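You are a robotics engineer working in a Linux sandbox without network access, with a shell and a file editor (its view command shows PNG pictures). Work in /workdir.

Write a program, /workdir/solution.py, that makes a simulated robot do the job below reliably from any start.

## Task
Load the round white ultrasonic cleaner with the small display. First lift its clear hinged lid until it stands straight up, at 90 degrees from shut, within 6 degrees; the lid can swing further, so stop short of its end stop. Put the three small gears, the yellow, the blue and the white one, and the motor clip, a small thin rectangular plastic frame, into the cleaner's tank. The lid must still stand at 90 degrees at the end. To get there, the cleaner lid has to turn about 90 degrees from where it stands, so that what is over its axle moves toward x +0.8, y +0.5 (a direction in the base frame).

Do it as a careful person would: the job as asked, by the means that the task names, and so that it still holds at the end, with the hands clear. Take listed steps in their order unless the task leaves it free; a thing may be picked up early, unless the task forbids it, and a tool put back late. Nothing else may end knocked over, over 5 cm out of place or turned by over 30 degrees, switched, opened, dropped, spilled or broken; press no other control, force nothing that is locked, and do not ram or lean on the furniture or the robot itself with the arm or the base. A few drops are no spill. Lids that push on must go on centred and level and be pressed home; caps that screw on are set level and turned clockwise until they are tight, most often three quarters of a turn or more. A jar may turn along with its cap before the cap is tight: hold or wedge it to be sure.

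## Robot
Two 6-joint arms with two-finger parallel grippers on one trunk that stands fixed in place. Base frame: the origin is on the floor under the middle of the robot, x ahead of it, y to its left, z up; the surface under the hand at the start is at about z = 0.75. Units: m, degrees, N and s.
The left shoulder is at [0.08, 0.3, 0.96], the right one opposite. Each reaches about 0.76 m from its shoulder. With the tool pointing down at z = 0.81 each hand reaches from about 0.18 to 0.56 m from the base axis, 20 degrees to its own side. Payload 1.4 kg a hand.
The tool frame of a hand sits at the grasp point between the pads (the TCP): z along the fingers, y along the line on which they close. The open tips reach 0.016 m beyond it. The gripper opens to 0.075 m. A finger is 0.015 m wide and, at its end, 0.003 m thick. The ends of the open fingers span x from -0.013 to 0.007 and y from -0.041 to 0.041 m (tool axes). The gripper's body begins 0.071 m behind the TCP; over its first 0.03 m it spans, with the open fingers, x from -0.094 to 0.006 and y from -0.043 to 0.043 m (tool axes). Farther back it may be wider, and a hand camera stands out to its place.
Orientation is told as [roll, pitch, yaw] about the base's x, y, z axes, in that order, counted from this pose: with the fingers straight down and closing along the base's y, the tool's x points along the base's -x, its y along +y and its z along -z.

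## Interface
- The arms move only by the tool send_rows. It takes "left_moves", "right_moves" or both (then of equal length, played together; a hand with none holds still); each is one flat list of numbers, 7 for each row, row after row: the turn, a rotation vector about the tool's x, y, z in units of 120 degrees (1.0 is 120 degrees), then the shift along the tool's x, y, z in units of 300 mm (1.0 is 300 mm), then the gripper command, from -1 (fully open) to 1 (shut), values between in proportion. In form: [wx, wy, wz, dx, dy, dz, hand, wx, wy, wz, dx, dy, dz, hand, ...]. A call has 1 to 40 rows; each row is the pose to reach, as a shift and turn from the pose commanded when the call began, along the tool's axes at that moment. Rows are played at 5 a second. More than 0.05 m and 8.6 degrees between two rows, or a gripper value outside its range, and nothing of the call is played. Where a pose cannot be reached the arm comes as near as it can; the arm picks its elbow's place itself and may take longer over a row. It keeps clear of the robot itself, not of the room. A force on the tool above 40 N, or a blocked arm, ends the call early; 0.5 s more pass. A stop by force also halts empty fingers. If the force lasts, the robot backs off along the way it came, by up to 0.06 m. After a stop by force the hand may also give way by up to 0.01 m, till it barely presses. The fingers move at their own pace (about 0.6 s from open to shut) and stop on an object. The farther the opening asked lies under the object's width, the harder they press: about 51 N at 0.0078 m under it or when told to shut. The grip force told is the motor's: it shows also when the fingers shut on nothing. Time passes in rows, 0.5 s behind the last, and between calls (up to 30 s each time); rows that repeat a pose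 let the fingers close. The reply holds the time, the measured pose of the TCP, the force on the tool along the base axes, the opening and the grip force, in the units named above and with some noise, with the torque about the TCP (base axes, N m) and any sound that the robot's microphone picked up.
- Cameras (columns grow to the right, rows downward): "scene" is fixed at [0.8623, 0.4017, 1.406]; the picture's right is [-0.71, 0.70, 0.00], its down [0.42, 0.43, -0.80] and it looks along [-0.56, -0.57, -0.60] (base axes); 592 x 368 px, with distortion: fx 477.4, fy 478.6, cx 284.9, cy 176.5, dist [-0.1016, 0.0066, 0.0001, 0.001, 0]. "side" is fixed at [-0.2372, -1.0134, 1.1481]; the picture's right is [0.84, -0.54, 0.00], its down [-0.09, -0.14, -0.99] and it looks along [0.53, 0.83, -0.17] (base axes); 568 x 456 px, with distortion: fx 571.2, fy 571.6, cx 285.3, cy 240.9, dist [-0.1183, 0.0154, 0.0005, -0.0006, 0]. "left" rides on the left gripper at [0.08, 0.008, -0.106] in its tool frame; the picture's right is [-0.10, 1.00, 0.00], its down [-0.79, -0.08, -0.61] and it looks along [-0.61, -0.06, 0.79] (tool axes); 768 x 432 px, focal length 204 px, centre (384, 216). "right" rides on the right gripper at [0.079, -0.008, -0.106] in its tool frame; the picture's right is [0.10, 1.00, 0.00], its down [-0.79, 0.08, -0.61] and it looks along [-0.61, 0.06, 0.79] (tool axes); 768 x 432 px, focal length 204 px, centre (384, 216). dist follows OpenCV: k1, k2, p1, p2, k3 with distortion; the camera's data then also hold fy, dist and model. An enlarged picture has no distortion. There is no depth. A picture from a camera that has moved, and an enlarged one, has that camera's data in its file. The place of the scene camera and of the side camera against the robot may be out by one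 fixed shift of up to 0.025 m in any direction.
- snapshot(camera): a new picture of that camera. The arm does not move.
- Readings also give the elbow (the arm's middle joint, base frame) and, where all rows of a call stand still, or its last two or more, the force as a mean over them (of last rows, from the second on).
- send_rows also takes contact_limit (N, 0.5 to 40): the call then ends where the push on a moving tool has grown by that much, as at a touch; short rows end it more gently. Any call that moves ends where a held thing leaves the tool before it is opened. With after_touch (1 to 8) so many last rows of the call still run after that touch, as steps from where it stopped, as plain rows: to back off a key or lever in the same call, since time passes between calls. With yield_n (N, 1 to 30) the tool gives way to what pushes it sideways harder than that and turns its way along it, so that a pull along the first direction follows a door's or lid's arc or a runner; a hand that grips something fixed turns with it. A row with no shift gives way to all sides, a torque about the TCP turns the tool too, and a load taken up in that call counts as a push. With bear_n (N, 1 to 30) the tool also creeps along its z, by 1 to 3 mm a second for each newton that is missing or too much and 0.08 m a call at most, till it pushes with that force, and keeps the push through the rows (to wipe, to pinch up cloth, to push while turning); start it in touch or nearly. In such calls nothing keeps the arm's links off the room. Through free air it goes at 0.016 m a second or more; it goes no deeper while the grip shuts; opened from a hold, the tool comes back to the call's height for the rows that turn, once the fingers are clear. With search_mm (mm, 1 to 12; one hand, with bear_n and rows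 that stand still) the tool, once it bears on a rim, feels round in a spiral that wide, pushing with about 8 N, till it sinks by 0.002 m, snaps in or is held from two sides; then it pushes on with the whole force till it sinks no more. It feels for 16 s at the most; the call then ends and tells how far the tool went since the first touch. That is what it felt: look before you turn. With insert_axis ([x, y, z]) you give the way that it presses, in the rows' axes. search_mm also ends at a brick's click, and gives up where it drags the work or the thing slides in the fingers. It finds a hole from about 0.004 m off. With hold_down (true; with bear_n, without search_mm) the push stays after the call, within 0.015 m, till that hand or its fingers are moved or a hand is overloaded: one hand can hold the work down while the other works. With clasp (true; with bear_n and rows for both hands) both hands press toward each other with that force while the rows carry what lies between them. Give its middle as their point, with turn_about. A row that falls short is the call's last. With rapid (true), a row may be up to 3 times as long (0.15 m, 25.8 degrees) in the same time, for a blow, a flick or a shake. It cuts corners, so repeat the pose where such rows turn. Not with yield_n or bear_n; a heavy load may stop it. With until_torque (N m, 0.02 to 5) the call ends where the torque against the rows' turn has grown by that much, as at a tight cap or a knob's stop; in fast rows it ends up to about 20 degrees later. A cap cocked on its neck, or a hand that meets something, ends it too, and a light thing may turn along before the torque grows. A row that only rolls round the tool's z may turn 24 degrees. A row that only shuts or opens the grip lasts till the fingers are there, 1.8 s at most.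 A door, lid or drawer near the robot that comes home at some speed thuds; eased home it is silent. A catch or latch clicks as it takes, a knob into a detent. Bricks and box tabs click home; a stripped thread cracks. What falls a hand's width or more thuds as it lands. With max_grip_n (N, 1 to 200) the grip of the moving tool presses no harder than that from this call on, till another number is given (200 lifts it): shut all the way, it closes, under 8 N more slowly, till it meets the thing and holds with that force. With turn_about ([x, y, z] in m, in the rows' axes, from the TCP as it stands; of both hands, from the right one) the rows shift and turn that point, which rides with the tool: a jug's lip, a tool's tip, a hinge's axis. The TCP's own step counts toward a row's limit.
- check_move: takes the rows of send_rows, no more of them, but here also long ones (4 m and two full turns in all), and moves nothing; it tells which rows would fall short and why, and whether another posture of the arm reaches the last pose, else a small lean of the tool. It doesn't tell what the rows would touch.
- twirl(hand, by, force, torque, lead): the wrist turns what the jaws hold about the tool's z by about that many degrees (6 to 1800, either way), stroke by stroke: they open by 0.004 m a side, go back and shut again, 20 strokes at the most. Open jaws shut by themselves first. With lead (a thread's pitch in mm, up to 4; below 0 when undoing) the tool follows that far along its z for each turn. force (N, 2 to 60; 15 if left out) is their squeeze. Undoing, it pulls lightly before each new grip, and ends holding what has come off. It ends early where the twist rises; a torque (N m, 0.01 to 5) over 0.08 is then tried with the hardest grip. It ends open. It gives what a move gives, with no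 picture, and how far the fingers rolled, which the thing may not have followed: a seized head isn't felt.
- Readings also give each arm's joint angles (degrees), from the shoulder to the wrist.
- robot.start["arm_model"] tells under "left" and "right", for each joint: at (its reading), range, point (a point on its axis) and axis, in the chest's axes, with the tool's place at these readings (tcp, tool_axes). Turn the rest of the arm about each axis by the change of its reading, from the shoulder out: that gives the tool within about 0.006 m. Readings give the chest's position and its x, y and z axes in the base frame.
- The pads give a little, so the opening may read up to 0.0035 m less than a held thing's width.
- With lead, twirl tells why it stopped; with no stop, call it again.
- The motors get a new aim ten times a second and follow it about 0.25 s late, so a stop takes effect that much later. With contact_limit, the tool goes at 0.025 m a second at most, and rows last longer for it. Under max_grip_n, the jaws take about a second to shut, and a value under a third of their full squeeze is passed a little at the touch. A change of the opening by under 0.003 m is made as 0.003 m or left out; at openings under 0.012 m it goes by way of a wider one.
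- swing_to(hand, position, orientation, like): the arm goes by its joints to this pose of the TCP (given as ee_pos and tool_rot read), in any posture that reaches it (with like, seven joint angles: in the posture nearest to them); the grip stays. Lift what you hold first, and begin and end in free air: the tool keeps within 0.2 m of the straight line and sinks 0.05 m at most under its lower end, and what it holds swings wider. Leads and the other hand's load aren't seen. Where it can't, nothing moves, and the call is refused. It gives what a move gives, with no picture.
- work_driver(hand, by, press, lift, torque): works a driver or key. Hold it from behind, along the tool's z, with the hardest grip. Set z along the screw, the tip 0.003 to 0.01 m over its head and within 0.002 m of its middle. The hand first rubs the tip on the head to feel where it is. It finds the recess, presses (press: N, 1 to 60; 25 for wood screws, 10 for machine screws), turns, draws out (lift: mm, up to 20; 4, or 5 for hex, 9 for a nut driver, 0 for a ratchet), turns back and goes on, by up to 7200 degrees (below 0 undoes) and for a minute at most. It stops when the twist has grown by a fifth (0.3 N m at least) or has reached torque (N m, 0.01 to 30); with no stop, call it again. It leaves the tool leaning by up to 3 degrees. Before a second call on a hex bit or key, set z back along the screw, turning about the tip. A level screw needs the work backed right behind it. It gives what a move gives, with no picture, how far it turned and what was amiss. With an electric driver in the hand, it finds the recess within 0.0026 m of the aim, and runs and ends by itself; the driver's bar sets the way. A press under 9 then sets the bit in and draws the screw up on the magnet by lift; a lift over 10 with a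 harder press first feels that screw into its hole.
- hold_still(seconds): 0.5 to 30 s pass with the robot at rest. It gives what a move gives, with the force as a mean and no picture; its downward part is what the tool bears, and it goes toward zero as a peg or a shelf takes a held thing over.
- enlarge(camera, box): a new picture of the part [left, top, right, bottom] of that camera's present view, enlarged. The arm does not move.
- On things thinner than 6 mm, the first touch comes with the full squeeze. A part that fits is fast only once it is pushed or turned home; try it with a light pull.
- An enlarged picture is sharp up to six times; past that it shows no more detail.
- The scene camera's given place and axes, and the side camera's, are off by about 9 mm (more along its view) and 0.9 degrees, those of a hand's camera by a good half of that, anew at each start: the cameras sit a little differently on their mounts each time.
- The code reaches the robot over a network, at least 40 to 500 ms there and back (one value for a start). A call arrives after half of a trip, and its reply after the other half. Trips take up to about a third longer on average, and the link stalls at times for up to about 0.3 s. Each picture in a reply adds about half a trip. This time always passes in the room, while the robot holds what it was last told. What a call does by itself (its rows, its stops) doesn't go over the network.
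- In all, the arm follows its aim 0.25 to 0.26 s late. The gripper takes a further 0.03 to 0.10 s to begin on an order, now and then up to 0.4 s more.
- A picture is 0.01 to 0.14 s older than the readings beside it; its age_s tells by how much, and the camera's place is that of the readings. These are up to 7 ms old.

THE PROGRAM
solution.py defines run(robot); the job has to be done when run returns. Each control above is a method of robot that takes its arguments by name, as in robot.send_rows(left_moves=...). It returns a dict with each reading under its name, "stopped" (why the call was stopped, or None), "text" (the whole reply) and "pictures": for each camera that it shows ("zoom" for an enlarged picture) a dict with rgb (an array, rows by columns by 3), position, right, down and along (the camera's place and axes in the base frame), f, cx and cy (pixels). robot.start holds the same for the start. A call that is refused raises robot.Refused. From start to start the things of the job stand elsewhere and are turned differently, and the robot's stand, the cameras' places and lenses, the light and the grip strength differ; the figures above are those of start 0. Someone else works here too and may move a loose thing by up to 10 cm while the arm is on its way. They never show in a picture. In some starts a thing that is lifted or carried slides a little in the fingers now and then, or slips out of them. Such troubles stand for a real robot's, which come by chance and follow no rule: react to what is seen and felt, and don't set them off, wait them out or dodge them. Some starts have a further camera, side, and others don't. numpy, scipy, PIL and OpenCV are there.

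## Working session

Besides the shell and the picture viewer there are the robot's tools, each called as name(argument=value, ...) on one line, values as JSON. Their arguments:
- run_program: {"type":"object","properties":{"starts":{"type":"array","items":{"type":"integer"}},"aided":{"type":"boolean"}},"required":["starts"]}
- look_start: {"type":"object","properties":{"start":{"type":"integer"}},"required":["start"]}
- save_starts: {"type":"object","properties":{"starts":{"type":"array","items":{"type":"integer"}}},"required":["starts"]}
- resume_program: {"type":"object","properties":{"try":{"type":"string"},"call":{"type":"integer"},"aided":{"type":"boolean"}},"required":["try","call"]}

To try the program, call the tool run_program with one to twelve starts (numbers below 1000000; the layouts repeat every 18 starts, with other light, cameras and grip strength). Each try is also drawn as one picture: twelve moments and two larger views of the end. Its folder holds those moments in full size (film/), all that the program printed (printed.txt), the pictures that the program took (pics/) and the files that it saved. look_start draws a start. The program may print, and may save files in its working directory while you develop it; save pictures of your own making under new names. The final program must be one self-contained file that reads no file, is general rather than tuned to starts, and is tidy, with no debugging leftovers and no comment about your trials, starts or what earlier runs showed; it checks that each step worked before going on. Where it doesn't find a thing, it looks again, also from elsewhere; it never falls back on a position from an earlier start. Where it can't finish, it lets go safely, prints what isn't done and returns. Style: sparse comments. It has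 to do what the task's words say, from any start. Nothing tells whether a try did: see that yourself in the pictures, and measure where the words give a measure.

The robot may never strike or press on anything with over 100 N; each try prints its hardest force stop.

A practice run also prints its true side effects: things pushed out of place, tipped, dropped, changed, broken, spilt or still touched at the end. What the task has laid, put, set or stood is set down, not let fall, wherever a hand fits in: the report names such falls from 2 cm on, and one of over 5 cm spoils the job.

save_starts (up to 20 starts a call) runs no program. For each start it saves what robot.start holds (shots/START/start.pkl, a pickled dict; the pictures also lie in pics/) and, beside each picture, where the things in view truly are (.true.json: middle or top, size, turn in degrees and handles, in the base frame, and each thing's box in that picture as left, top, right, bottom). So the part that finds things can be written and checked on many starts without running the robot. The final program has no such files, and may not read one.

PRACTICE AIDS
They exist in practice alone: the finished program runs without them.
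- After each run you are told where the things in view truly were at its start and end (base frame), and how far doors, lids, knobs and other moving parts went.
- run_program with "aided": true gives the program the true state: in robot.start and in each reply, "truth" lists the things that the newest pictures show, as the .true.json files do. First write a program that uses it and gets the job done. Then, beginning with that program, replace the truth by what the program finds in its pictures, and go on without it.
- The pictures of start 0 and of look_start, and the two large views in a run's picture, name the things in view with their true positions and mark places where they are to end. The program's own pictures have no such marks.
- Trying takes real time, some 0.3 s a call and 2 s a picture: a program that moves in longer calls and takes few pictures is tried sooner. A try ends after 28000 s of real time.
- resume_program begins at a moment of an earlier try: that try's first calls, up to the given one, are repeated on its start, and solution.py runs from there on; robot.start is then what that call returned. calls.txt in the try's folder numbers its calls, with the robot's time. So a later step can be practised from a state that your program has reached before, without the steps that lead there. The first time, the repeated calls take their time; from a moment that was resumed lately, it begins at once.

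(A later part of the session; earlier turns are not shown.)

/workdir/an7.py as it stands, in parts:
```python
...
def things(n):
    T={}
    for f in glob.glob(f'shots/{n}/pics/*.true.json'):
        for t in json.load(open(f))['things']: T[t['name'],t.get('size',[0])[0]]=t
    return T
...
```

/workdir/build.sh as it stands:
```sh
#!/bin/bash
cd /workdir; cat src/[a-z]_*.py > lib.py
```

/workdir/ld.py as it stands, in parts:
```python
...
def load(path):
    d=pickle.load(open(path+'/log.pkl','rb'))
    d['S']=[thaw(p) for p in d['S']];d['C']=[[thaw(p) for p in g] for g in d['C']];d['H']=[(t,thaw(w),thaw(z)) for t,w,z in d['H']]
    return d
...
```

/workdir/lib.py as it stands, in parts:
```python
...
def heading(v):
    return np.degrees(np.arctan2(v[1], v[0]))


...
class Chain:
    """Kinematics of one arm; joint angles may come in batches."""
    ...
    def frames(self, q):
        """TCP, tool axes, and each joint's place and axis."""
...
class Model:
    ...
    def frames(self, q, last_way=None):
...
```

```bash
cd /workdir; cat src/f_parts.py dev.py ld.py mock.py ex3.py
```

```text
# For each gear: its teeth, the radius at which they show best, and the range of its green-over-blue tint.
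GEARS = {"yellow gear": (31, 0.0084, (-0.17, 1.5)), "blue gear": (26, 0.0073, (-1.8, -0.5)),
         "white gear": (29, 0.0079, (-0.55, -0.24))}
CLIP = "motor clip"
PARTS = [CLIP, *GEARS]
BARS, CLIP_HALF = np.array([0.0165, 0.012]), np.array([0.0205, 0.016])
DISC_TOP, BAR_TOP = 0.003, 0.0045


class Sighting:
    """A part seen in a picture; the clip's yaw is the heading of its long sides."""

    def __init__(self, name, place, score, yaw=0.0):
        self.name, self.place, self.score, self.yaw = name, place, score, yaw

    def half_width(self, direction):
        if self.name != CLIP:
            return GEARS[self.name][1] + 0.0006 + 0 * direction[..., 0]
        return np.abs(direction @ along(np.array([self.yaw, self.yaw + 90])).T) @ CLIP_HALF

    def corners(self):
        """Points that enclose the part."""
        if self.name == CLIP:
            half = np.r_[BARS + [0.0075, 0.005], 0]
            ring = box(-half, half) @ turn(np.radians(self.yaw) * UP).T
        else:
            ring = along(np.arange(0, 360, 30)) * (GEARS[self.name][1] + 0.001)
        return np.vstack([self.place + ring + z * UP for z in (0, 0.007)])


def offsets(half, step):
    return plane_grid((0, 0), half, step, 0)[..., :2]


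def mean_over(image, where):
    return cv2.filter2D(image, -1, np.float32(where / where.sum()))


def frame_kernel(yaw, step, gap, width):
    """Weights that take the mean beside the clip's bars from the mean on them, inside and outside."""
    xy = offsets(0.024 + gap, step) @ along(np.array([yaw, yaw + 90]))[:, :2].T
    beyond = (np.abs(xy) - BARS).max(-1)
    on, inner, outer = (np.exp(-((beyond - d) / width) ** 2) for d in (0, -gap, gap))
    return np.float32(on / on.sum() - inner / inner.sum()), np.float32(on / on.sum() - outer / outer.sum())


def tint_fits(name, tint):
    low, high = GEARS[name][2]
    return np.clip(1 + np.minimum(tint[..., 1] - low, high - tint[..., 1]) / 0.1, 0, 1) * (tint[..., 0] < 0)


def peaks(name, scores, grid, least, yaws=None):
    top = (scores == cv2.dilate(scores, np.ones((25, 25)))) & (scores > least)
    floor = np.array([1, 1, 0])
    return [Sighting(name, grid[i, j] * floor + TABLE * UP, scores[i, j], 0 if yaws is None else yaws[i, j])
            for i, j in np.argwhere(top)[:20]]


def glimpses(picture, centre, half):
    """Things on the table that have the size, shape and colour of one of the parts."""
    step = 0.001
    grid = plane_grid(centre, half, step, TABLE + DISC_TOP)
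    foreign = np.nan_to_num(picture.sample(picture.foreign, grid), nan=0.5)
    tint = picture.sample(picture.tint, grid, 0)
    shade = picture.sample(np.nan_to_num(picture.shade), grid, 0)
    r = np.linalg.norm(offsets(0.015, step), axis=-1)
    disc, core, ring = r < 0.0068, r < 0.005, (r > 0.0115) & (r < 0.0145)
    blob = mean_over(foreign, disc) - mean_over(foreign, ring)
    lighter = mean_over(shade, core) - mean_over(shade, ring)
    found = []
    for name in GEARS:
        bright = np.clip((lighter + (1.0 if name == "blue gear" else 0.35)) / 0.3, 0, 1)
        found += peaks(name, np.float32(blob * bright * tint_fits(name, mean_over(tint, core))), grid, 0.35)
    yaws = np.arange(0, 180, 10)
    kernels = (frame_kernel(yaw, step, 0.0055, 0.0012) for yaw in yaws)
    frames = np.array([np.minimum(*(cv2.filter2D(foreign, -1, k) for k in pair)) for pair in kernels])
    return found + peaks(CLIP, frames.max(0), grid, 0.35, yaws[frames.argmax(0)])


def toothed(picture, name, centre, half):
    """The place near centre that best shows this gear's teeth and colour."""
    teeth, radius, _ = GEARS[name]
    step = 0.00025
    grid = plane_grid(centre, half + 0.01, step, centre[2] + DISC_TOP)
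    shade = picture.sample(picture.shade, grid)
    seen = np.float32(np.isfinite(shade))
    shade = np.nan_to_num(shade)
    shade = seen * np.tanh((shade - cv2.blur(shade, (9, 9)) / (cv2.blur(seen, (9, 9)) + 1e-6)) / 0.2)
    xy = offsets(0.01, step)
    r, angle = np.linalg.norm(xy, axis=-1), np.arctan2(xy[..., 1], xy[..., 0])
    rim = np.exp(-((r - radius) / 0.0005) ** 2)
    waves = (cv2.filter2D(shade, -1, np.float32(rim * wave(teeth * angle) / rim.sum())) for wave in (np.cos, np.sin))
    scores = np.hypot(*waves) * tint_fits(name, mean_over(picture.sample(picture.tint, grid, 0), r < 0.005))
    scores[np.linalg.norm((grid - centre)[..., :2], axis=-1) > half] = 0
    best = np.unravel_index(scores.argmax(), scores.shape)
    return Sighting(name, grid[best] - DISC_TOP * UP, 2.5 * scores[best])


def framed(picture, centre, half):
    """The place near centre that best shows the clip's four bars."""
    step = 0.0005
    grid = plane_grid(centre, half + 0.028, step, centre[2] + BAR_TOP)
    layers = [picture.sample(picture.shade, grid) / 0.5, picture.sample(picture.tint[..., 1], grid) / 0.3]
    layers = [np.nan_to_num(layer, nan=np.nanmedian(layer)) for layer in layers if np.isfinite(layer).any()]
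    best = Sighting(CLIP, centre, 0)
    for yaw in np.arange(0, 180, 4):
        kernels = frame_kernel(yaw, step, 0.0028, 0.0006)
        sides = [[cv2.filter2D(layer, -1, k) for k in kernels] for layer in layers]
        scores = sum((np.maximum(np.minimum(a, b), np.minimum(-a, -b)) for a, b in sides), 0 * grid[..., 0])
        scores[np.linalg.norm((grid - centre)[..., :2], axis=-1) > half] = 0
        if scores.max() > best.score:
            best = Sighting(CLIP, grid[np.unravel_index(scores.argmax(), scores.shape)] - BAR_TOP * UP, scores.max(), yaw)
    return best


def locate(picture, name, centre, half):
    """The best sighting of a part that lies at the height of centre and near it, in an enlarged picture."""
    return framed(picture, centre, half) if name == CLIP else toothed(picture, name, centre, half)


import pickle, types, time
def freeze(p):
    v=p.view
    return dict(jpg=cv2.imencode('.png',p.rgb)[1],k=p.k,place=v.place,axes=v.axes,q=v.q,opening=v.opening,mount=v.model.mount(),links=v.links,nominal=(v.model.camera_place,v.model.camera_axes))
def thaw(d):
    p=Picture.__new__(Picture);p.rgb=cv2.imdecode(d['jpg'],1);p.k=d['k']
    m=types.SimpleNamespace(mount=lambda:d['mount'],camera_place=d['nominal'][0],camera_axes=d['nominal'][1])
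    p.view=View.__new__(View);p.view.__dict__.update(place=d['place'],axes=d['axes'],q=d['q'],opening=d['opening'],model=m,links=d['links']);return p
import pickle,glob
from lib import *
exec(open('dev.py').read())
def load(path):
    d=pickle.load(open(path+'/log.pkl','rb'))
    d['S']=[thaw(p) for p in d['S']];d['C']=[[thaw(p) for p in g] for g in d['C']];d['H']=[(t,thaw(w),thaw(z)) for t,w,z in d['H']]
    return d
def sheet(name,ims,cols,scale=1):
    ims=[cv2.resize(i,None,fx=scale,fy=scale,interpolation=cv2.INTER_AREA if scale<1 else cv2.INTER_LINEAR) for i in ims]
    ims=[np.dstack([i]*3) if i.ndim==2 else i for i in ims]
    h=max(i.shape[0] for i in ims);w=max(i.shape[1] for i in ims);rows=-(-len(ims)//cols)
    out=np.zeros((h*rows,w*cols,3),np.uint8)
    for n,i in enumerate(ims): out[n//cols*h:,n%cols*w:][:i.shape[0],:i.shape[1]]=i
    cv2.imwrite('v/'+name+'.png',out[...,::-1])
def live(n,path=None):
    """Pictures of a logged run on a fresh, uncalibrated model."""
    d=load(path or 'runs/006_start%d'%n);s=pickle.load(open(f'shots/{n}/start.pkl','rb'))
    m=Model(Chain(s['arm_model']['right'],np.array(s['chest position']),np.eye(3)))
    v0=d['S'][0].view;m.camera_place,m.camera_axes=v0.model.camera_place,v0.model.camera_axes
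    last=v0.q
    groups=[[p] for p in d['S']]+d['C']+[[w,z] for t,w,z in d['H']]
    for g in groups:
        q=g[0].view.q;m.last_way=np.clip(m.last_way+(q-last)/.002,-1,1);last=q
        v=View(m,q,g[0].view.opening)
        for p in g:p.view=v
    d['model']=m;d['all']=[g[0] for g in groups];m.wood=wood_colour(d['S'])
    return d
STARTS=(0,1,2,5,7,12,14,16)
"""Kinematic stand-in for the robot, to catch plain errors before a real run."""
import pickle,runpy,numpy as np,sys,json,glob,cv2
from lib import *
class Mock:
    class Refused(Exception):pass
    def __init__(s,n):
        s.start=pickle.load(open(f'shots/{n}/start.pkl','rb'))
        s.start['truth']=[t for f in glob.glob(f'shots/{n}/pics/*.true.json') for t in json.load(open(f))['things']]
        s.ch={h:Chain(s.start['arm_model'][h],np.array(s.start['chest position']),np.eye(3)) for h in('left','right')}
        s.q={h:s.ch[h].home.copy() for h in s.ch};s.w={h:.075 for h in s.ch};s.t=0
        s.m={}
        for h,c in s.ch.items():
            p,A=camera_pose(s.start['pictures'][h]);s.m[h]=(c.tool.T@(p-c.tcp),c.tool.T@A)
    def state(s):
        r=dict(stopped=None,text='',clock=s.t,truth=s.start['truth'])
        for h,c in s.ch.items():
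            p,R,_,_=c.frames(s.q[h]);a=np.zeros(7);a[JOINTS]=np.degrees(s.q[h])
            r.update({h+'_ee_pos':p.round(4),h+'_tool_rot':Rotation.from_matrix(R@DOWNWARD).as_euler('xyz',degrees=True).round(1),h+'_joint angles':a.round(1),h+'_grip_width':s.w[h],h+'_ft_force':[0,0,0],h+'_grip_force':0})
        return r
    def send_rows(s,**k):
        for h,c in s.ch.items():
            if h+'_moves' not in k:continue
            rows=np.reshape(k[h+'_moves'],(-1,7));assert 1<=len(rows)<=40
            p0,R0,_,_=c.frames(s.q[h]);pl,Rl=p0,R0
            for r in rows:
                p=p0+R0@r[3:6]*.3;R=R0@turn(np.radians(r[:3]*120))
                assert np.linalg.norm(p-pl)<.05 and np.degrees(np.linalg.norm(turn_of(R@Rl.T)))<8.6,'row too long'
                pl,Rl=p,R;lo,hi=c.low,c.high;c.low,c.high=lo-.04,hi+.04;s.q[h],ok=c.solve(p,R,s.q[h]);c.low,c.high=lo,hi;s.t+=.2
                if not ok:print('mock: unreachable')
            s.w[h]=(1-r[6])/2*.075
        return s.state()
    def enlarge(s,camera,box):
        p,R,_,_=s.ch[camera].frames(s.q[camera]);c=p+R@s.m[camera][0];A=R@s.m[camera][1];z=432/(box[3]-box[1])
        d=dict(position=c,right=A[:,0],down=A[:,1],along=A[:,2],f=203.6*z,cx=(384-box[0])*z,cy=(216-box[1])*z,rgb=np.zeros((432,768,3),np.uint8))
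        return dict(pictures={'zoom':d,camera:d})
    def snapshot(s,camera): return s.enlarge(camera,(0,0,768,432))
if __name__=='__main__':
    for n in sys.argv[1:]: runpy.run_path('solution.py')['run'](Mock(int(n)))
SP=[(.33,-.30,.93,0,0),(.30,-.17,.95,20,0),(.35,-.03,.94,10,5),(.40,-.08,.92,80,0),(.50,.03,.95,35,28),(.64,-.06,.93,20,42),(.63,-.24,.93,0,36),(.48,-.16,.93,10,12),(.40,-.24,.90,-50,0)]
def run(robot):
    a=Arm(robot,'right');cal=Calibration([a.model]);S=[];truth={}
    def note(r):
        for t in r.get('truth',[]):
            if t['name'] in('spur gear','motor clip','cleaner lid','ultrasonic cleaner'): truth[t['name'],t.get('size',[0])[0]]=t
    note(robot.start)
    p=a.look(SURVEY);cal.add(p);S.append(p)
    for x,y,z,yaw,tilt in SP:
        q,ok=a.model.solve([x,y,z],attitude(yaw,tilt),a.q)
        st=a.follow([q],0.04);note(a.reply)
        p=a.look(SURVEY);cal.add(p);S.append(p)
        if not ok or st: print('NOK',x,y,st)
    lid=truth['cleaner lid',0];c=np.array(lid['centre']);C=[];H=[]
    b=np.array([.06,-.3,0])
    for back,z,dy,tilt in((.08,.92,0,8),(.0,.94,15,22)):
        u=unit((c-b)*[1,1,0]);p=c-back*u;p[2]=z
        for extra in(0,10,20,30):
            q,ok=a.model.solve(p,attitude(heading(u)+dy,tilt+extra),a.q)
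            if ok:break
        a.follow([q]);w=a.look();cal.add(w);C.append((w,a.look_at(c-[0,0,.03],.1,w.view)))
    for key,t in truth.items():
        if key[0] not in('spur gear','motor clip'):continue
        p=np.array(t['centre']);u=unit((p-b)*[1,1,0])
        for tilt in range(0,60,5):
            q,ok=a.model.solve(p+[0,0,.125],attitude(heading(u),tilt),a.q)
            if ok and a.model.solve(p+[0,0,.01],attitude(heading(u),tilt),a.q)[1]:break
        if tilt>35: q=a.model.solve(p+[0,0,.16]-.03*u,attitude(heading(u),tilt),a.q)[0]
        a.follow([q]);e1=a.model.frames(q)[0]-a.pose()[0];left=a.settle(*a.model.frames(q)[:2])
        w=a.look(SURVEY);cal.add(w);H.append((t,w,a.look_at(p,.035,w.view)))
        print(key,tilt,np.round(e1*1000,1),round(left*1000,1),w.view.links)
    e=a.model.errors;np.set_printoptions(precision=1,suppress=True);print([p.view.links for p in S],np.degrees(e[:10]),e[MOUNT][:3]*1000)
    pickle.dump(dict(S=[freeze(p) for p in S],C=[[freeze(p) for p in g] for g in C],H=[(t,freeze(w),freeze(z)) for t,w,z in H],truth=truth,errors=e),open('log.pkl','wb'))
```

View /workdir/start0/pics/000_scene.png

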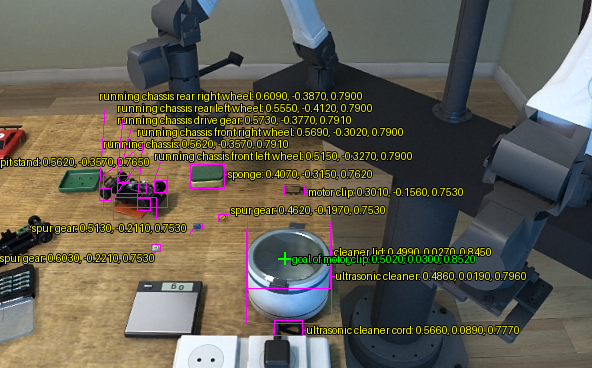

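```bash
cd /workdir; cat an7.py; cat t16.py t17.py t7.py; cat runs/006_start2/printed.txt | head -60; ls v | head -80
```

```text
import pickle,json,glob
from lib import *
def things(n):
    T={}
    for f in glob.glob(f'shots/{n}/pics/*.true.json'):
        for t in json.load(open(f))['things']: T[t['name'],t.get('size',[0])[0]]=t
    return T
if __name__=='__main__':
  for n in range(18):
    s=pickle.load(open(f'shots/{n}/start.pkl','rb'));T=things(n)
    if ('cleaner lid',0) not in T: print(n,'none');continue
    l=T['cleaner lid',0];piv=np.array(l['pivot']);u=unit((np.array(l['handles'][0])-piv)*[1,1,0]);h=np.cross(UP,u)
    out=[]
    for side in('right','left'):
        c=Chain(s['arm_model'][side],np.array(s['chest position']),np.eye(3));row=[]
        for th in(0,30,60,90):
            tab=piv+.14*(np.cos(np.radians(th))*u+np.sin(np.radians(th))*UP)
            tilt,lean,tw,flip=[g.ravel() for g in np.meshgrid(np.arange(-20,61,10),np.arange(-30,31,5),[0],[0,180])]
            R=attitude(heading(-u)+flip+tw,tilt)@turn(np.radians(lean)[:,None]*[1,0,0])
            q,ok=c.solve(tab-R[:,:,2]*.011,R)
            if ok.any():
                k=np.lexsort((np.abs(tilt-20),np.abs(lean),~ok))[0];row.append('%3d/%3d/%d'%(lean[k],tilt[k],flip[k]//180))
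            else: row.append('   none  ')
        out.append(' '.join(row))
    print('%2d'%n,piv[:2],'%5d'%heading(u),' | '.join(out))
from ld import *
np.set_printoptions(precision=4,suppress=True,linewidth=220)
for n in STARTS:
    d=pickle.load(open('/tmp/cal%d.pkl'%n,'rb'));t=time.time();spots=band_spots(d['S']);l=d['truth']['cleaner lid',0]
    print(n,len(spots),'yaw',round(heading(np.array(l['handles'][0])-l['pivot']),1))
    for s in spots:
      for pics in (d['S'],[g[1] for g in d['C']]):
        c=Cleaner(s);r=c.fit(pics);print('  ',c.pose[:5],round((np.degrees(c.pose[5])+180)%360-180,1),np.round(r),round(time.time()-t,1))
from ld import *
np.set_printoptions(precision=3,suppress=True,linewidth=220)
P=pickle.load(open('/tmp/parts.pkl','rb'));NM={.018:'yellow gear',.015:'blue gear',.016:'white gear',.032:CLIP}
for n in STARTS:
    d=pickle.load(open('/tmp/cal%d.pkl'%n,'rb'));t0=time.time()
    G=[g for p in d['S'] for g in glimpses(p,p.view.place+.1*p.view.axes[:,2],.3)];t1=time.time()
    for t,w,z in d['H']:
        nm=NM[t['size'][0]];c=np.r_[t['centre'][:2],TABLE];s=locate(z,nm,c,.03)
        cl=[]
        for g in sorted([g for g in G if g.name==nm],key=lambda g:-g.score):
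            for k in cl:
                if np.linalg.norm(k[0]-g.place)<.008:k[1].append(g.score);break
            else:cl.append((g.place,[g.score]))
        cl.sort(key=lambda k:-sum(k[1]))
        others=[locate(z,o,c,.03).score for o in PARTS if o!=nm]
        print(n,nm[:5],'zoom %.2f'%s.score,np.round(others,2),'|',' '.join('%s%d:%.2f/%.2f'%('*' if np.linalg.norm(k[0]-s.place)<.008 else '',len(k[1]),sum(k[1]),max(k[1])) for k in cl[:4]))
print(t1-t0,time.time()-t1)
from ld import *
np.set_printoptions(precision=1,suppress=True,linewidth=220)
for n in STARTS:
    d=live(n);m=d['model'];m.tips_seen=find_fingertips(d['S']);cal=Calibration([m]);pred=[];cal.adjust()
    for p in d['all']:
        p.view.update();a,A=p.view.place.copy(),p.view.axes.copy();cal.add(p)
        tip=p.view.place+p.view.axes@[0,0,.2]
        pred.append(np.linalg.norm(a+A@[0,0,.2]-tip)*1000)
    e=m.errors
    print(n,'links',[p.view.links for p in d['all']]);print('  err',np.degrees(e[:11]),e[MOUNT][:3]*1000,'tipmiss mm',m.tip_misses(e)*.0008*143)
    print('  pred',np.array(pred));print('  slack deg',np.array([np.degrees(np.linalg.norm(p.view.slack[3:]))*10 for p in d['all']])/10)
    r=np.array([np.median(np.linalg.norm(cal.transfer(*l)[0],axis=1)) for l in cal.links]);print('  link res',np.percentile(r,[50,90,100]),(r>1).sum(),len(r))
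    for v in cal.views: v.looks=v.rays=None
    pickle.dump(d,open('/tmp/cal%d.pkl'%n,'wb'))
('spur gear', 0.018) 20 [-0.3 -0.2 -0.5] 0.6 0
('spur gear', 0.015) 10 [-1.   0.4  3.6] 4.0 7
('spur gear', 0.016) 0 [2.7 0.3 3.3] 1.1 7
('motor clip', 0.032) 0 [ 0.4 -0.1  1.1] 0.1 7
[10, 8, 10, 9, 10, 0, 0, 2, 11, 10] [-0.  -0.1 -0.1 -0.5 -0.  -1.7 -1.1 -1.1 -3.7 -0.1] [ 5.8  0.  -9.4]
a.png
b.png
m.png
m2.png
m3.png
m4.png
scene0.png
scene1.png
scene2.png
```

View /workdir/v/scene0.png

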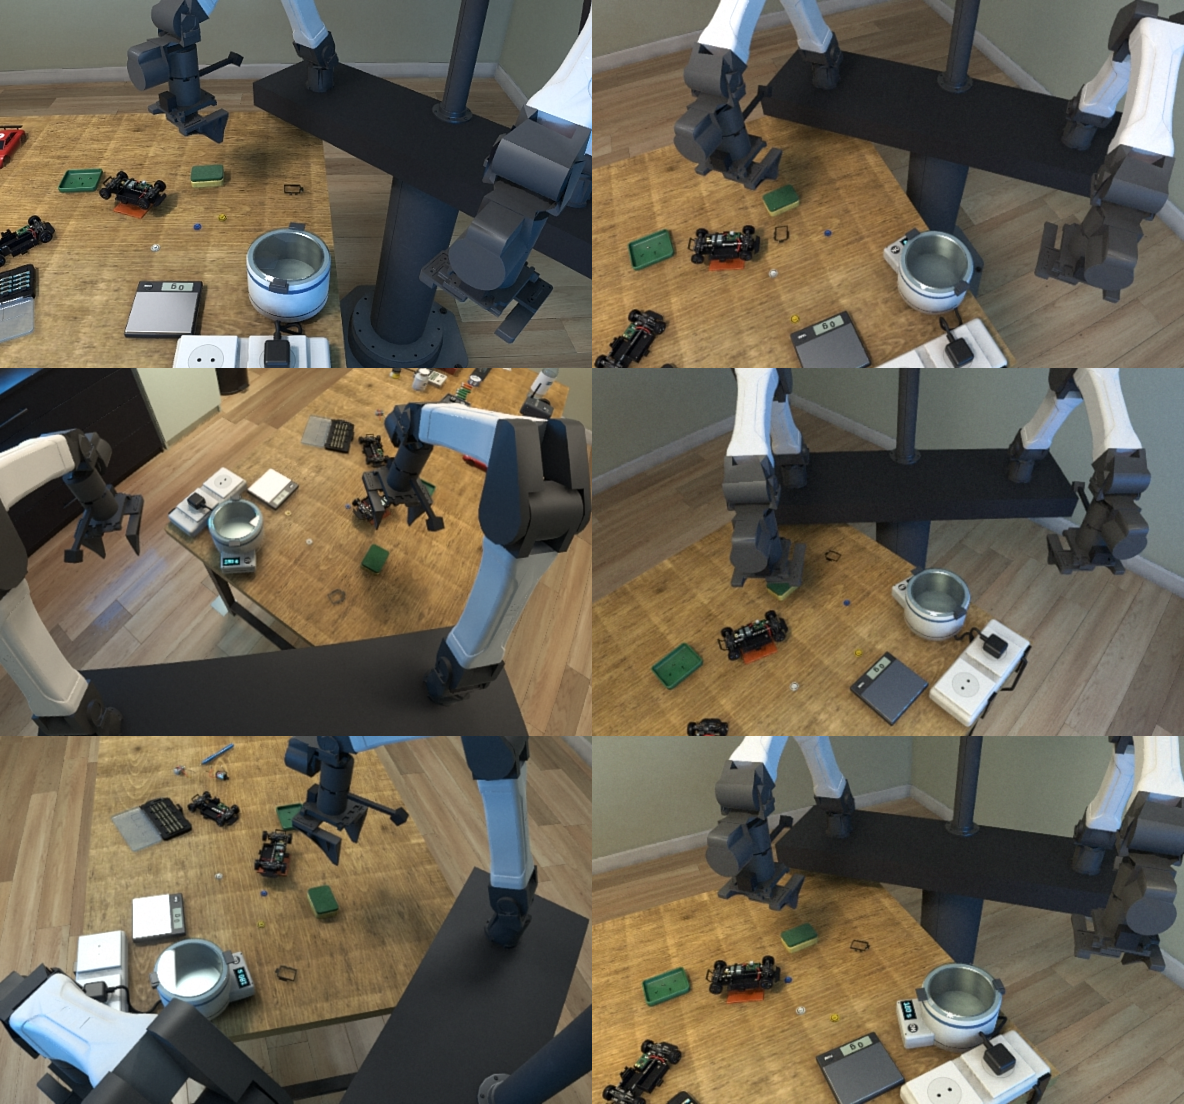

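```bash
cd /workdir; python3 - <<'E'
from an7 import *
np.set_printoptions(precision=3,suppress=True,linewidth=200)
for n in range(18):
    T=things(n);s=pickle.load(open(f'shots/{n}/start.pkl','rb'))
    l=T.get(('cleaner lid',0))
    print(n,list(s['pictures']),'lid',None if l is None else (l['centre'],round(heading(np.array(l['handles'][0])-l['pivot']))),[ (k[0][:4],k[1],t['centre'][:2]) for k,t in T.items() if k[0] in('spur gear','motor clip')])
T=things(0)
for k,t in T.items(): print(k,{a:b for a,b in t.items() if a not in('box','name')})
E
```

```text
0 ['scene', 'right', 'left', 'side'] lid ([0.499, 0.027, 0.845], -147) [('spur', 0.018, [0.462, -0.197]), ('spur', 0.015, [0.513, -0.211]), ('spur', 0.016, [0.603, -0.221]), ('moto', 0.032, [0.301, -0.156])]
1 ['scene', 'right', 'left', 'side'] lid ([0.448, 0.08, 0.842], -125) [('spur', 0.018, [0.602, -0.134]), ('spur', 0.015, [0.409, -0.153]), ('spur', 0.016, [0.532, -0.216]), ('moto', 0.032, [0.447, -0.242])]
2 ['scene', 'right', 'left', 'side'] lid ([0.482, 0.053, 0.842], 177) [('spur', 0.018, [0.549, -0.083]), ('spur', 0.015, [0.551, -0.254]), ('spur', 0.016, [0.45, -0.127]), ('moto', 0.032, [0.292, -0.169])]
3 ['scene', 'right', 'left', 'side'] lid ([0.434, 0.023, 0.842], -147) [('spur', 0.018, [0.518, -0.144]), ('spur', 0.015, [0.387, -0.168]), ('spur', 0.016, [0.588, -0.27]), ('moto', 0.032, [0.24, -0.205])]
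4 ['scene', 'right', 'left', 'side'] lid ([0.492, 0.071, 0.842], -126) [('spur', 0.018, [0.485, -0.127]), ('spur', 0.015, [0.529, -0.199]), ('spur', 0.016, [0.642, -0.182]), ('moto', 0.032, [0.378, -0.057])]
5 ['scene', 'right', 'left', 'side'] lid ([0.493, 0.081, 0.842], -65) [('spur', 0.018, [0.543, -0.13]), ('spur', 0.015, [0.482, -0.253]), ('spur', 0.016, [0.546, -0.197]), ('moto', 0.032, [0.349, -0.147])]
6 ['scene', 'right', 'left', 'side'] lid ([0.474, 0.031, 0.842], 173) [('spur', 0.018, [0.542, -0.12]), ('spur', 0.015, [0.563, -0.257]), ('spur', 0.016, [0.487, -0.196]), ('moto', 0.032, [0.361, -0.141])]
7 ['scene', 'right', 'left', 'side'] lid ([0.488, 0.081, 0.842], -139) [('spur', 0.018, [0.511, -0.167]), ('spur', 0.015, [0.577, -0.098]), ('spur', 0.016, [0.68, -0.189]), ('moto', 0.032, [0.3, -0.2])]
8 ['scene', 'right', 'left', 'side'] lid ([0.451, 0.02, 0.842], -119) [('spur', 0.018, [0.424, -0.185]), ('spur', 0.015, [0.471, -0.24]), ('spur', 0.016, [0.566, -0.301]), ('moto', 0.032, [0.389, -0.231])]
9 ['scene', 'right', 'left', 'side'] lid ([0.455, -0.009, 0.842], -127) [('spur', 0.018, [0.574, -0.144]), ('spur', 0.015, [0.34, -0.206]), ('spur', 0.016, [0.556, -0.202]), ('moto', 0.032, [0.368, -0.161])]
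10 ['scene', 'right', 'left', 'side'] lid ([0.45, 0.035, 0.842], -172) [('spur', 0.018, [0.421, -0.163]), ('spur', 0.015, [0.394, -0.223]), ('spur', 0.016, [0.701, -0.179]), ('moto', 0.032, [0.296, -0.136])]
11 ['scene', 'right', 'left', 'side'] lid ([0.478, 0.112, 0.842], -124) [('spur', 0.018, [0.571, -0.075]), ('spur', 0.015, [0.479, -0.158]), ('spur', 0.016, [0.532, -0.21]), ('moto', 0.032, [0.324, -0.126])]
12 ['scene', 'right', 'left', 'side'] lid ([0.49, 0.003, 0.842], -112) [('spur', 0.018, [0.629, -0.261]), ('spur', 0.015, [0.532, -0.144]), ('spur', 0.016, [0.746, -0.22]), ('moto', 0.032, [0.437, -0.202])]
13 ['scene', 'right', 'left', 'side'] lid ([0.459, 0.068, 0.842], -126) [('spur', 0.018, [0.544, -0.107]), ('spur', 0.015, [0.359, -0.124]), ('spur', 0.016, [0.593, -0.211]), ('moto', 0.032, [0.311, -0.232])]
14 ['scene', 'right', 'left', 'side'] lid ([0.512, -0.133, 0.842], -3) [('spur', 0.018, [0.462, -0.04]), ('spur', 0.015, [0.594, 0.1]), ('spur', 0.016, [0.523, 0.002]), ('moto', 0.032, [0.662, -0.028])]
15 ['scene', 'right', 'left', 'side'] lid ([0.417, 0.045, 0.842], -130) [('spur', 0.018, [0.404, -0.214]), ('spur', 0.015, [0.388, -0.275]), ('spur', 0.016, [0.535, -0.154]), ('moto', 0.032, [0.244, -0.19])]
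16 ['scene', 'right', 'left', 'side'] lid ([0.476, 0.029, 0.842], -117) [('spur', 0.018, [0.544, -0.214]), ('spur', 0.015, [0.529, -0.102]), ('spur', 0.016, [0.711, -0.193]), ('moto', 0.032, [0.349, -0.237])]
17 ['scene', 'right', 'left', 'side'] lid ([0.456, -0.019, 0.842], -132) [('spur', 0.018, [0.652, -0.246]), ('spur', 0.015, [0.57, -0.099]), ('spur', 0.016, [0.525, -0.179]), ('moto', 0.032, [0.392, -0.207])]
('cleaner lid', 0) {'centre': [0.499, 0.027, 0.845], 'handles': [[0.44, -0.011, 0.84]], 'moves': 'turns', 'axis': [-0.54, 0.84, 0.0], 'pivot': [0.557, 0.064, 0.847], 'now': -0.0, 'shut_open': [0.0, 105.0]}
('spur gear', 0.018) {'centre': [0.462, -0.197, 0.753], 'size': [0.018, 0.018, 0.007], 'yaw': -39.0, 'tilt': 0, 'foot_top_z': [0.75, 0.757]}
('ultrasonic cleaner', 0.132) {'centre': [0.486, 0.019, 0.796], 'size': [0.132, 0.167, 0.088], 'yaw': -57.0, 'tilt': 3, 'foot_top_z': [0.747, 0.845]}
('spur gear', 0.015) {'centre': [0.513, -0.211, 0.753], 'size': [0.015, 0.015, 0.007], 'yaw': 167.0, 'tilt': 0, 'foot_top_z': [0.75, 0.757]}
('spur gear', 0.016) {'centre': [0.603, -0.221, 0.753], 'size': [0.016, 0.016, 0.007], 'yaw': 25.0, 'tilt': 0, 'foot_top_z': [0.75, 0.757]}
('motor clip', 0.032) {'centre': [0.301, -0.156, 0.753], 'size': [0.032, 0.041, 0.006], 'yaw': -137.0, 'tilt': 0, 'foot_top_z': [0.75, 0.756]}
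('sponge', 0) {'centre': [0.407, -0.315, 0.762], 'corners': [[0.446, -0.319, 0.76], [0.396, -0.277, 0.76], [0.367, -0.31, 0.753], [0.417, -0.353, 0.76]], 'top_z': 0.775}
('running chassis front left wheel', 0) {'centre': [0.515, -0.327, 0.79], 'moves': 'turns', 'axis': [-0.91, -0.42, 0.0], 'pivot': [0.515, -0.327, 0.79], 'now': 0.0, 'shut_open': [0.0, 360.0]}
('running chassis', 0.07) {'centre': [0.562, -0.357, 0.791], 'size': [0.07, 0.139, 0.021], 'yaw': 25.0, 'tilt': 0, 'foot_top_z': [0.78, 0.801]}
('running chassis front right wheel', 0) {'centre': [0.569, -0.302, 0.79], 'moves': 'turns', 'axis': [-0.91, -0.42, 0.0], 'pivot': [0.569, -0.302, 0.79], 'now': 0.0, 'shut_open': [0.0, 360.0]}
('running chassis drive gear', 0) {'centre': [0.573, -0.377, 0.791], 'moves': 'turns', 'axis': [-0.42, 0.91, 0.0], 'pivot': [0.576, -0.385, 0.791], 'now': 0.0, 'shut_open': [0.0, 360.0]}
('pit stand', 0.07) {'centre': [0.562, -0.357, 0.765], 'size': [0.07, 0.07, 0.03], 'yaw': 25.0, 'tilt': 0, 'foot_top_z': [0.75, 0.78]}
('running chassis rear left wheel', 0) {'centre': [0.555, -0.412, 0.79], 'moves': 'turns', 'axis': [-0.91, -0.42, 0.0], 'pivot': [0.555, -0.412, 0.79], 'now': 0.0, 'shut_open': [0.0, 360.0]}
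('running chassis rear right wheel', 0) {'centre': [0.609, -0.387, 0.79], 'moves': 'turns', 'axis': [-0.91, -0.42, 0.0], 'pivot': [0.609, -0.387, 0.79], 'now': 0.0, 'shut_open': [0.0, 360.0]}
('cleaner start button', 0) {'centre': [0.444, -0.037, 0.784], 'handles': [[0.444, -0.037, 0.785]], 'moves': 'slides', 'axis': [0.05, 0.03, -1.0], 'now': -0.0, 'shut_open': [0.0, 0.002]}
('ultrasonic cleaner cord', 0) {'centre': [0.566, 0.089, 0.777], 'corners': [[0.597, 0.102, 0.804], [0.597, 0.102, 0.804], [0.539, 0.089, 0.756], [0.56, 0.066, 0.769]], 'top_z': 0.813}
```

```bash
cd /workdir; ./build.sh; python3 - <<'E'
from ld import *
np.set_printoptions(precision=3,suppress=True,linewidth=200)
s=pickle.load(open('shots/0/start.pkl','rb'))
c=Chain(s['arm_model']['right'],np.array(s['chest position']),np.eye(3))
p,R,pts,ax=c.frames(c.home);print(p,R);print(pts);print(ax);print(np.degrees(c.low),np.degrees(c.high),np.degrees(c.home))
print((pts-p)@R)
d=s['pictures']['side'];print(d.keys())
im=d['rgb'].copy()
K=np.array([[d['f'],0,d['cx']],[0,d['fy'],d['cy']],[0,0,1]]);A=np.c_[d['right'],d['down'],d['along']]
im=cv2.resize(im,None,fx=2,fy=2)
loc=(np.vstack([pts,p])-d['position'])@A
uv=cv2.projectPoints(loc,np.zeros(3),np.zeros(3),K,np.array(d['dist'],float))[0][:,0]*2
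for u,l in zip(uv,loc): cv2.circle(im,tuple(int(v) for v in u),int(2*d['f']*.04/l[2]),(255,0,0),1)
cv2.imwrite('v/a.png',im[...,::-1])
E
```

```text
[ 0.397 -0.303  0.884] [[-1.     0.001 -0.   ]
 [ 0.001  1.    -0.008]
 [ 0.    -0.008 -1.   ]]
[[ 0.06  -0.3    0.919]
 [ 0.08  -0.3    0.96 ]
 [ 0.199 -0.301  1.196]
 [ 0.441 -0.302  1.125]
 [ 0.481 -0.302  1.051]
 [ 0.441 -0.302  1.015]]
[[ 0.     0.     1.   ]
 [ 0.004  1.     0.   ]
 [ 0.004  1.     0.   ]
 [ 0.004  1.     0.   ]
 [-1.     0.004  0.   ]
 [-0.    -0.008 -1.   ]]
[-145.5    -85.5     19.767  -85.5      4.5   -115.5  ] [170.5 115.5 172.5  85.5 175.5 115.5] [-0.26 26.81 93.3  59.9  90.45 -0.2 ]
[[ 0.337  0.002 -0.035]
 [ 0.317  0.002 -0.076]
 [ 0.198 -0.    -0.311]
 [-0.044 -0.001 -0.24 ]
 [-0.084 -0.    -0.166]
 [-0.044  0.    -0.131]]
dict_keys(['position', 'right', 'down', 'along', 'f', 'cx', 'cy', 'fy', 'dist', 'model', 'age_s', 'rgb'])
```

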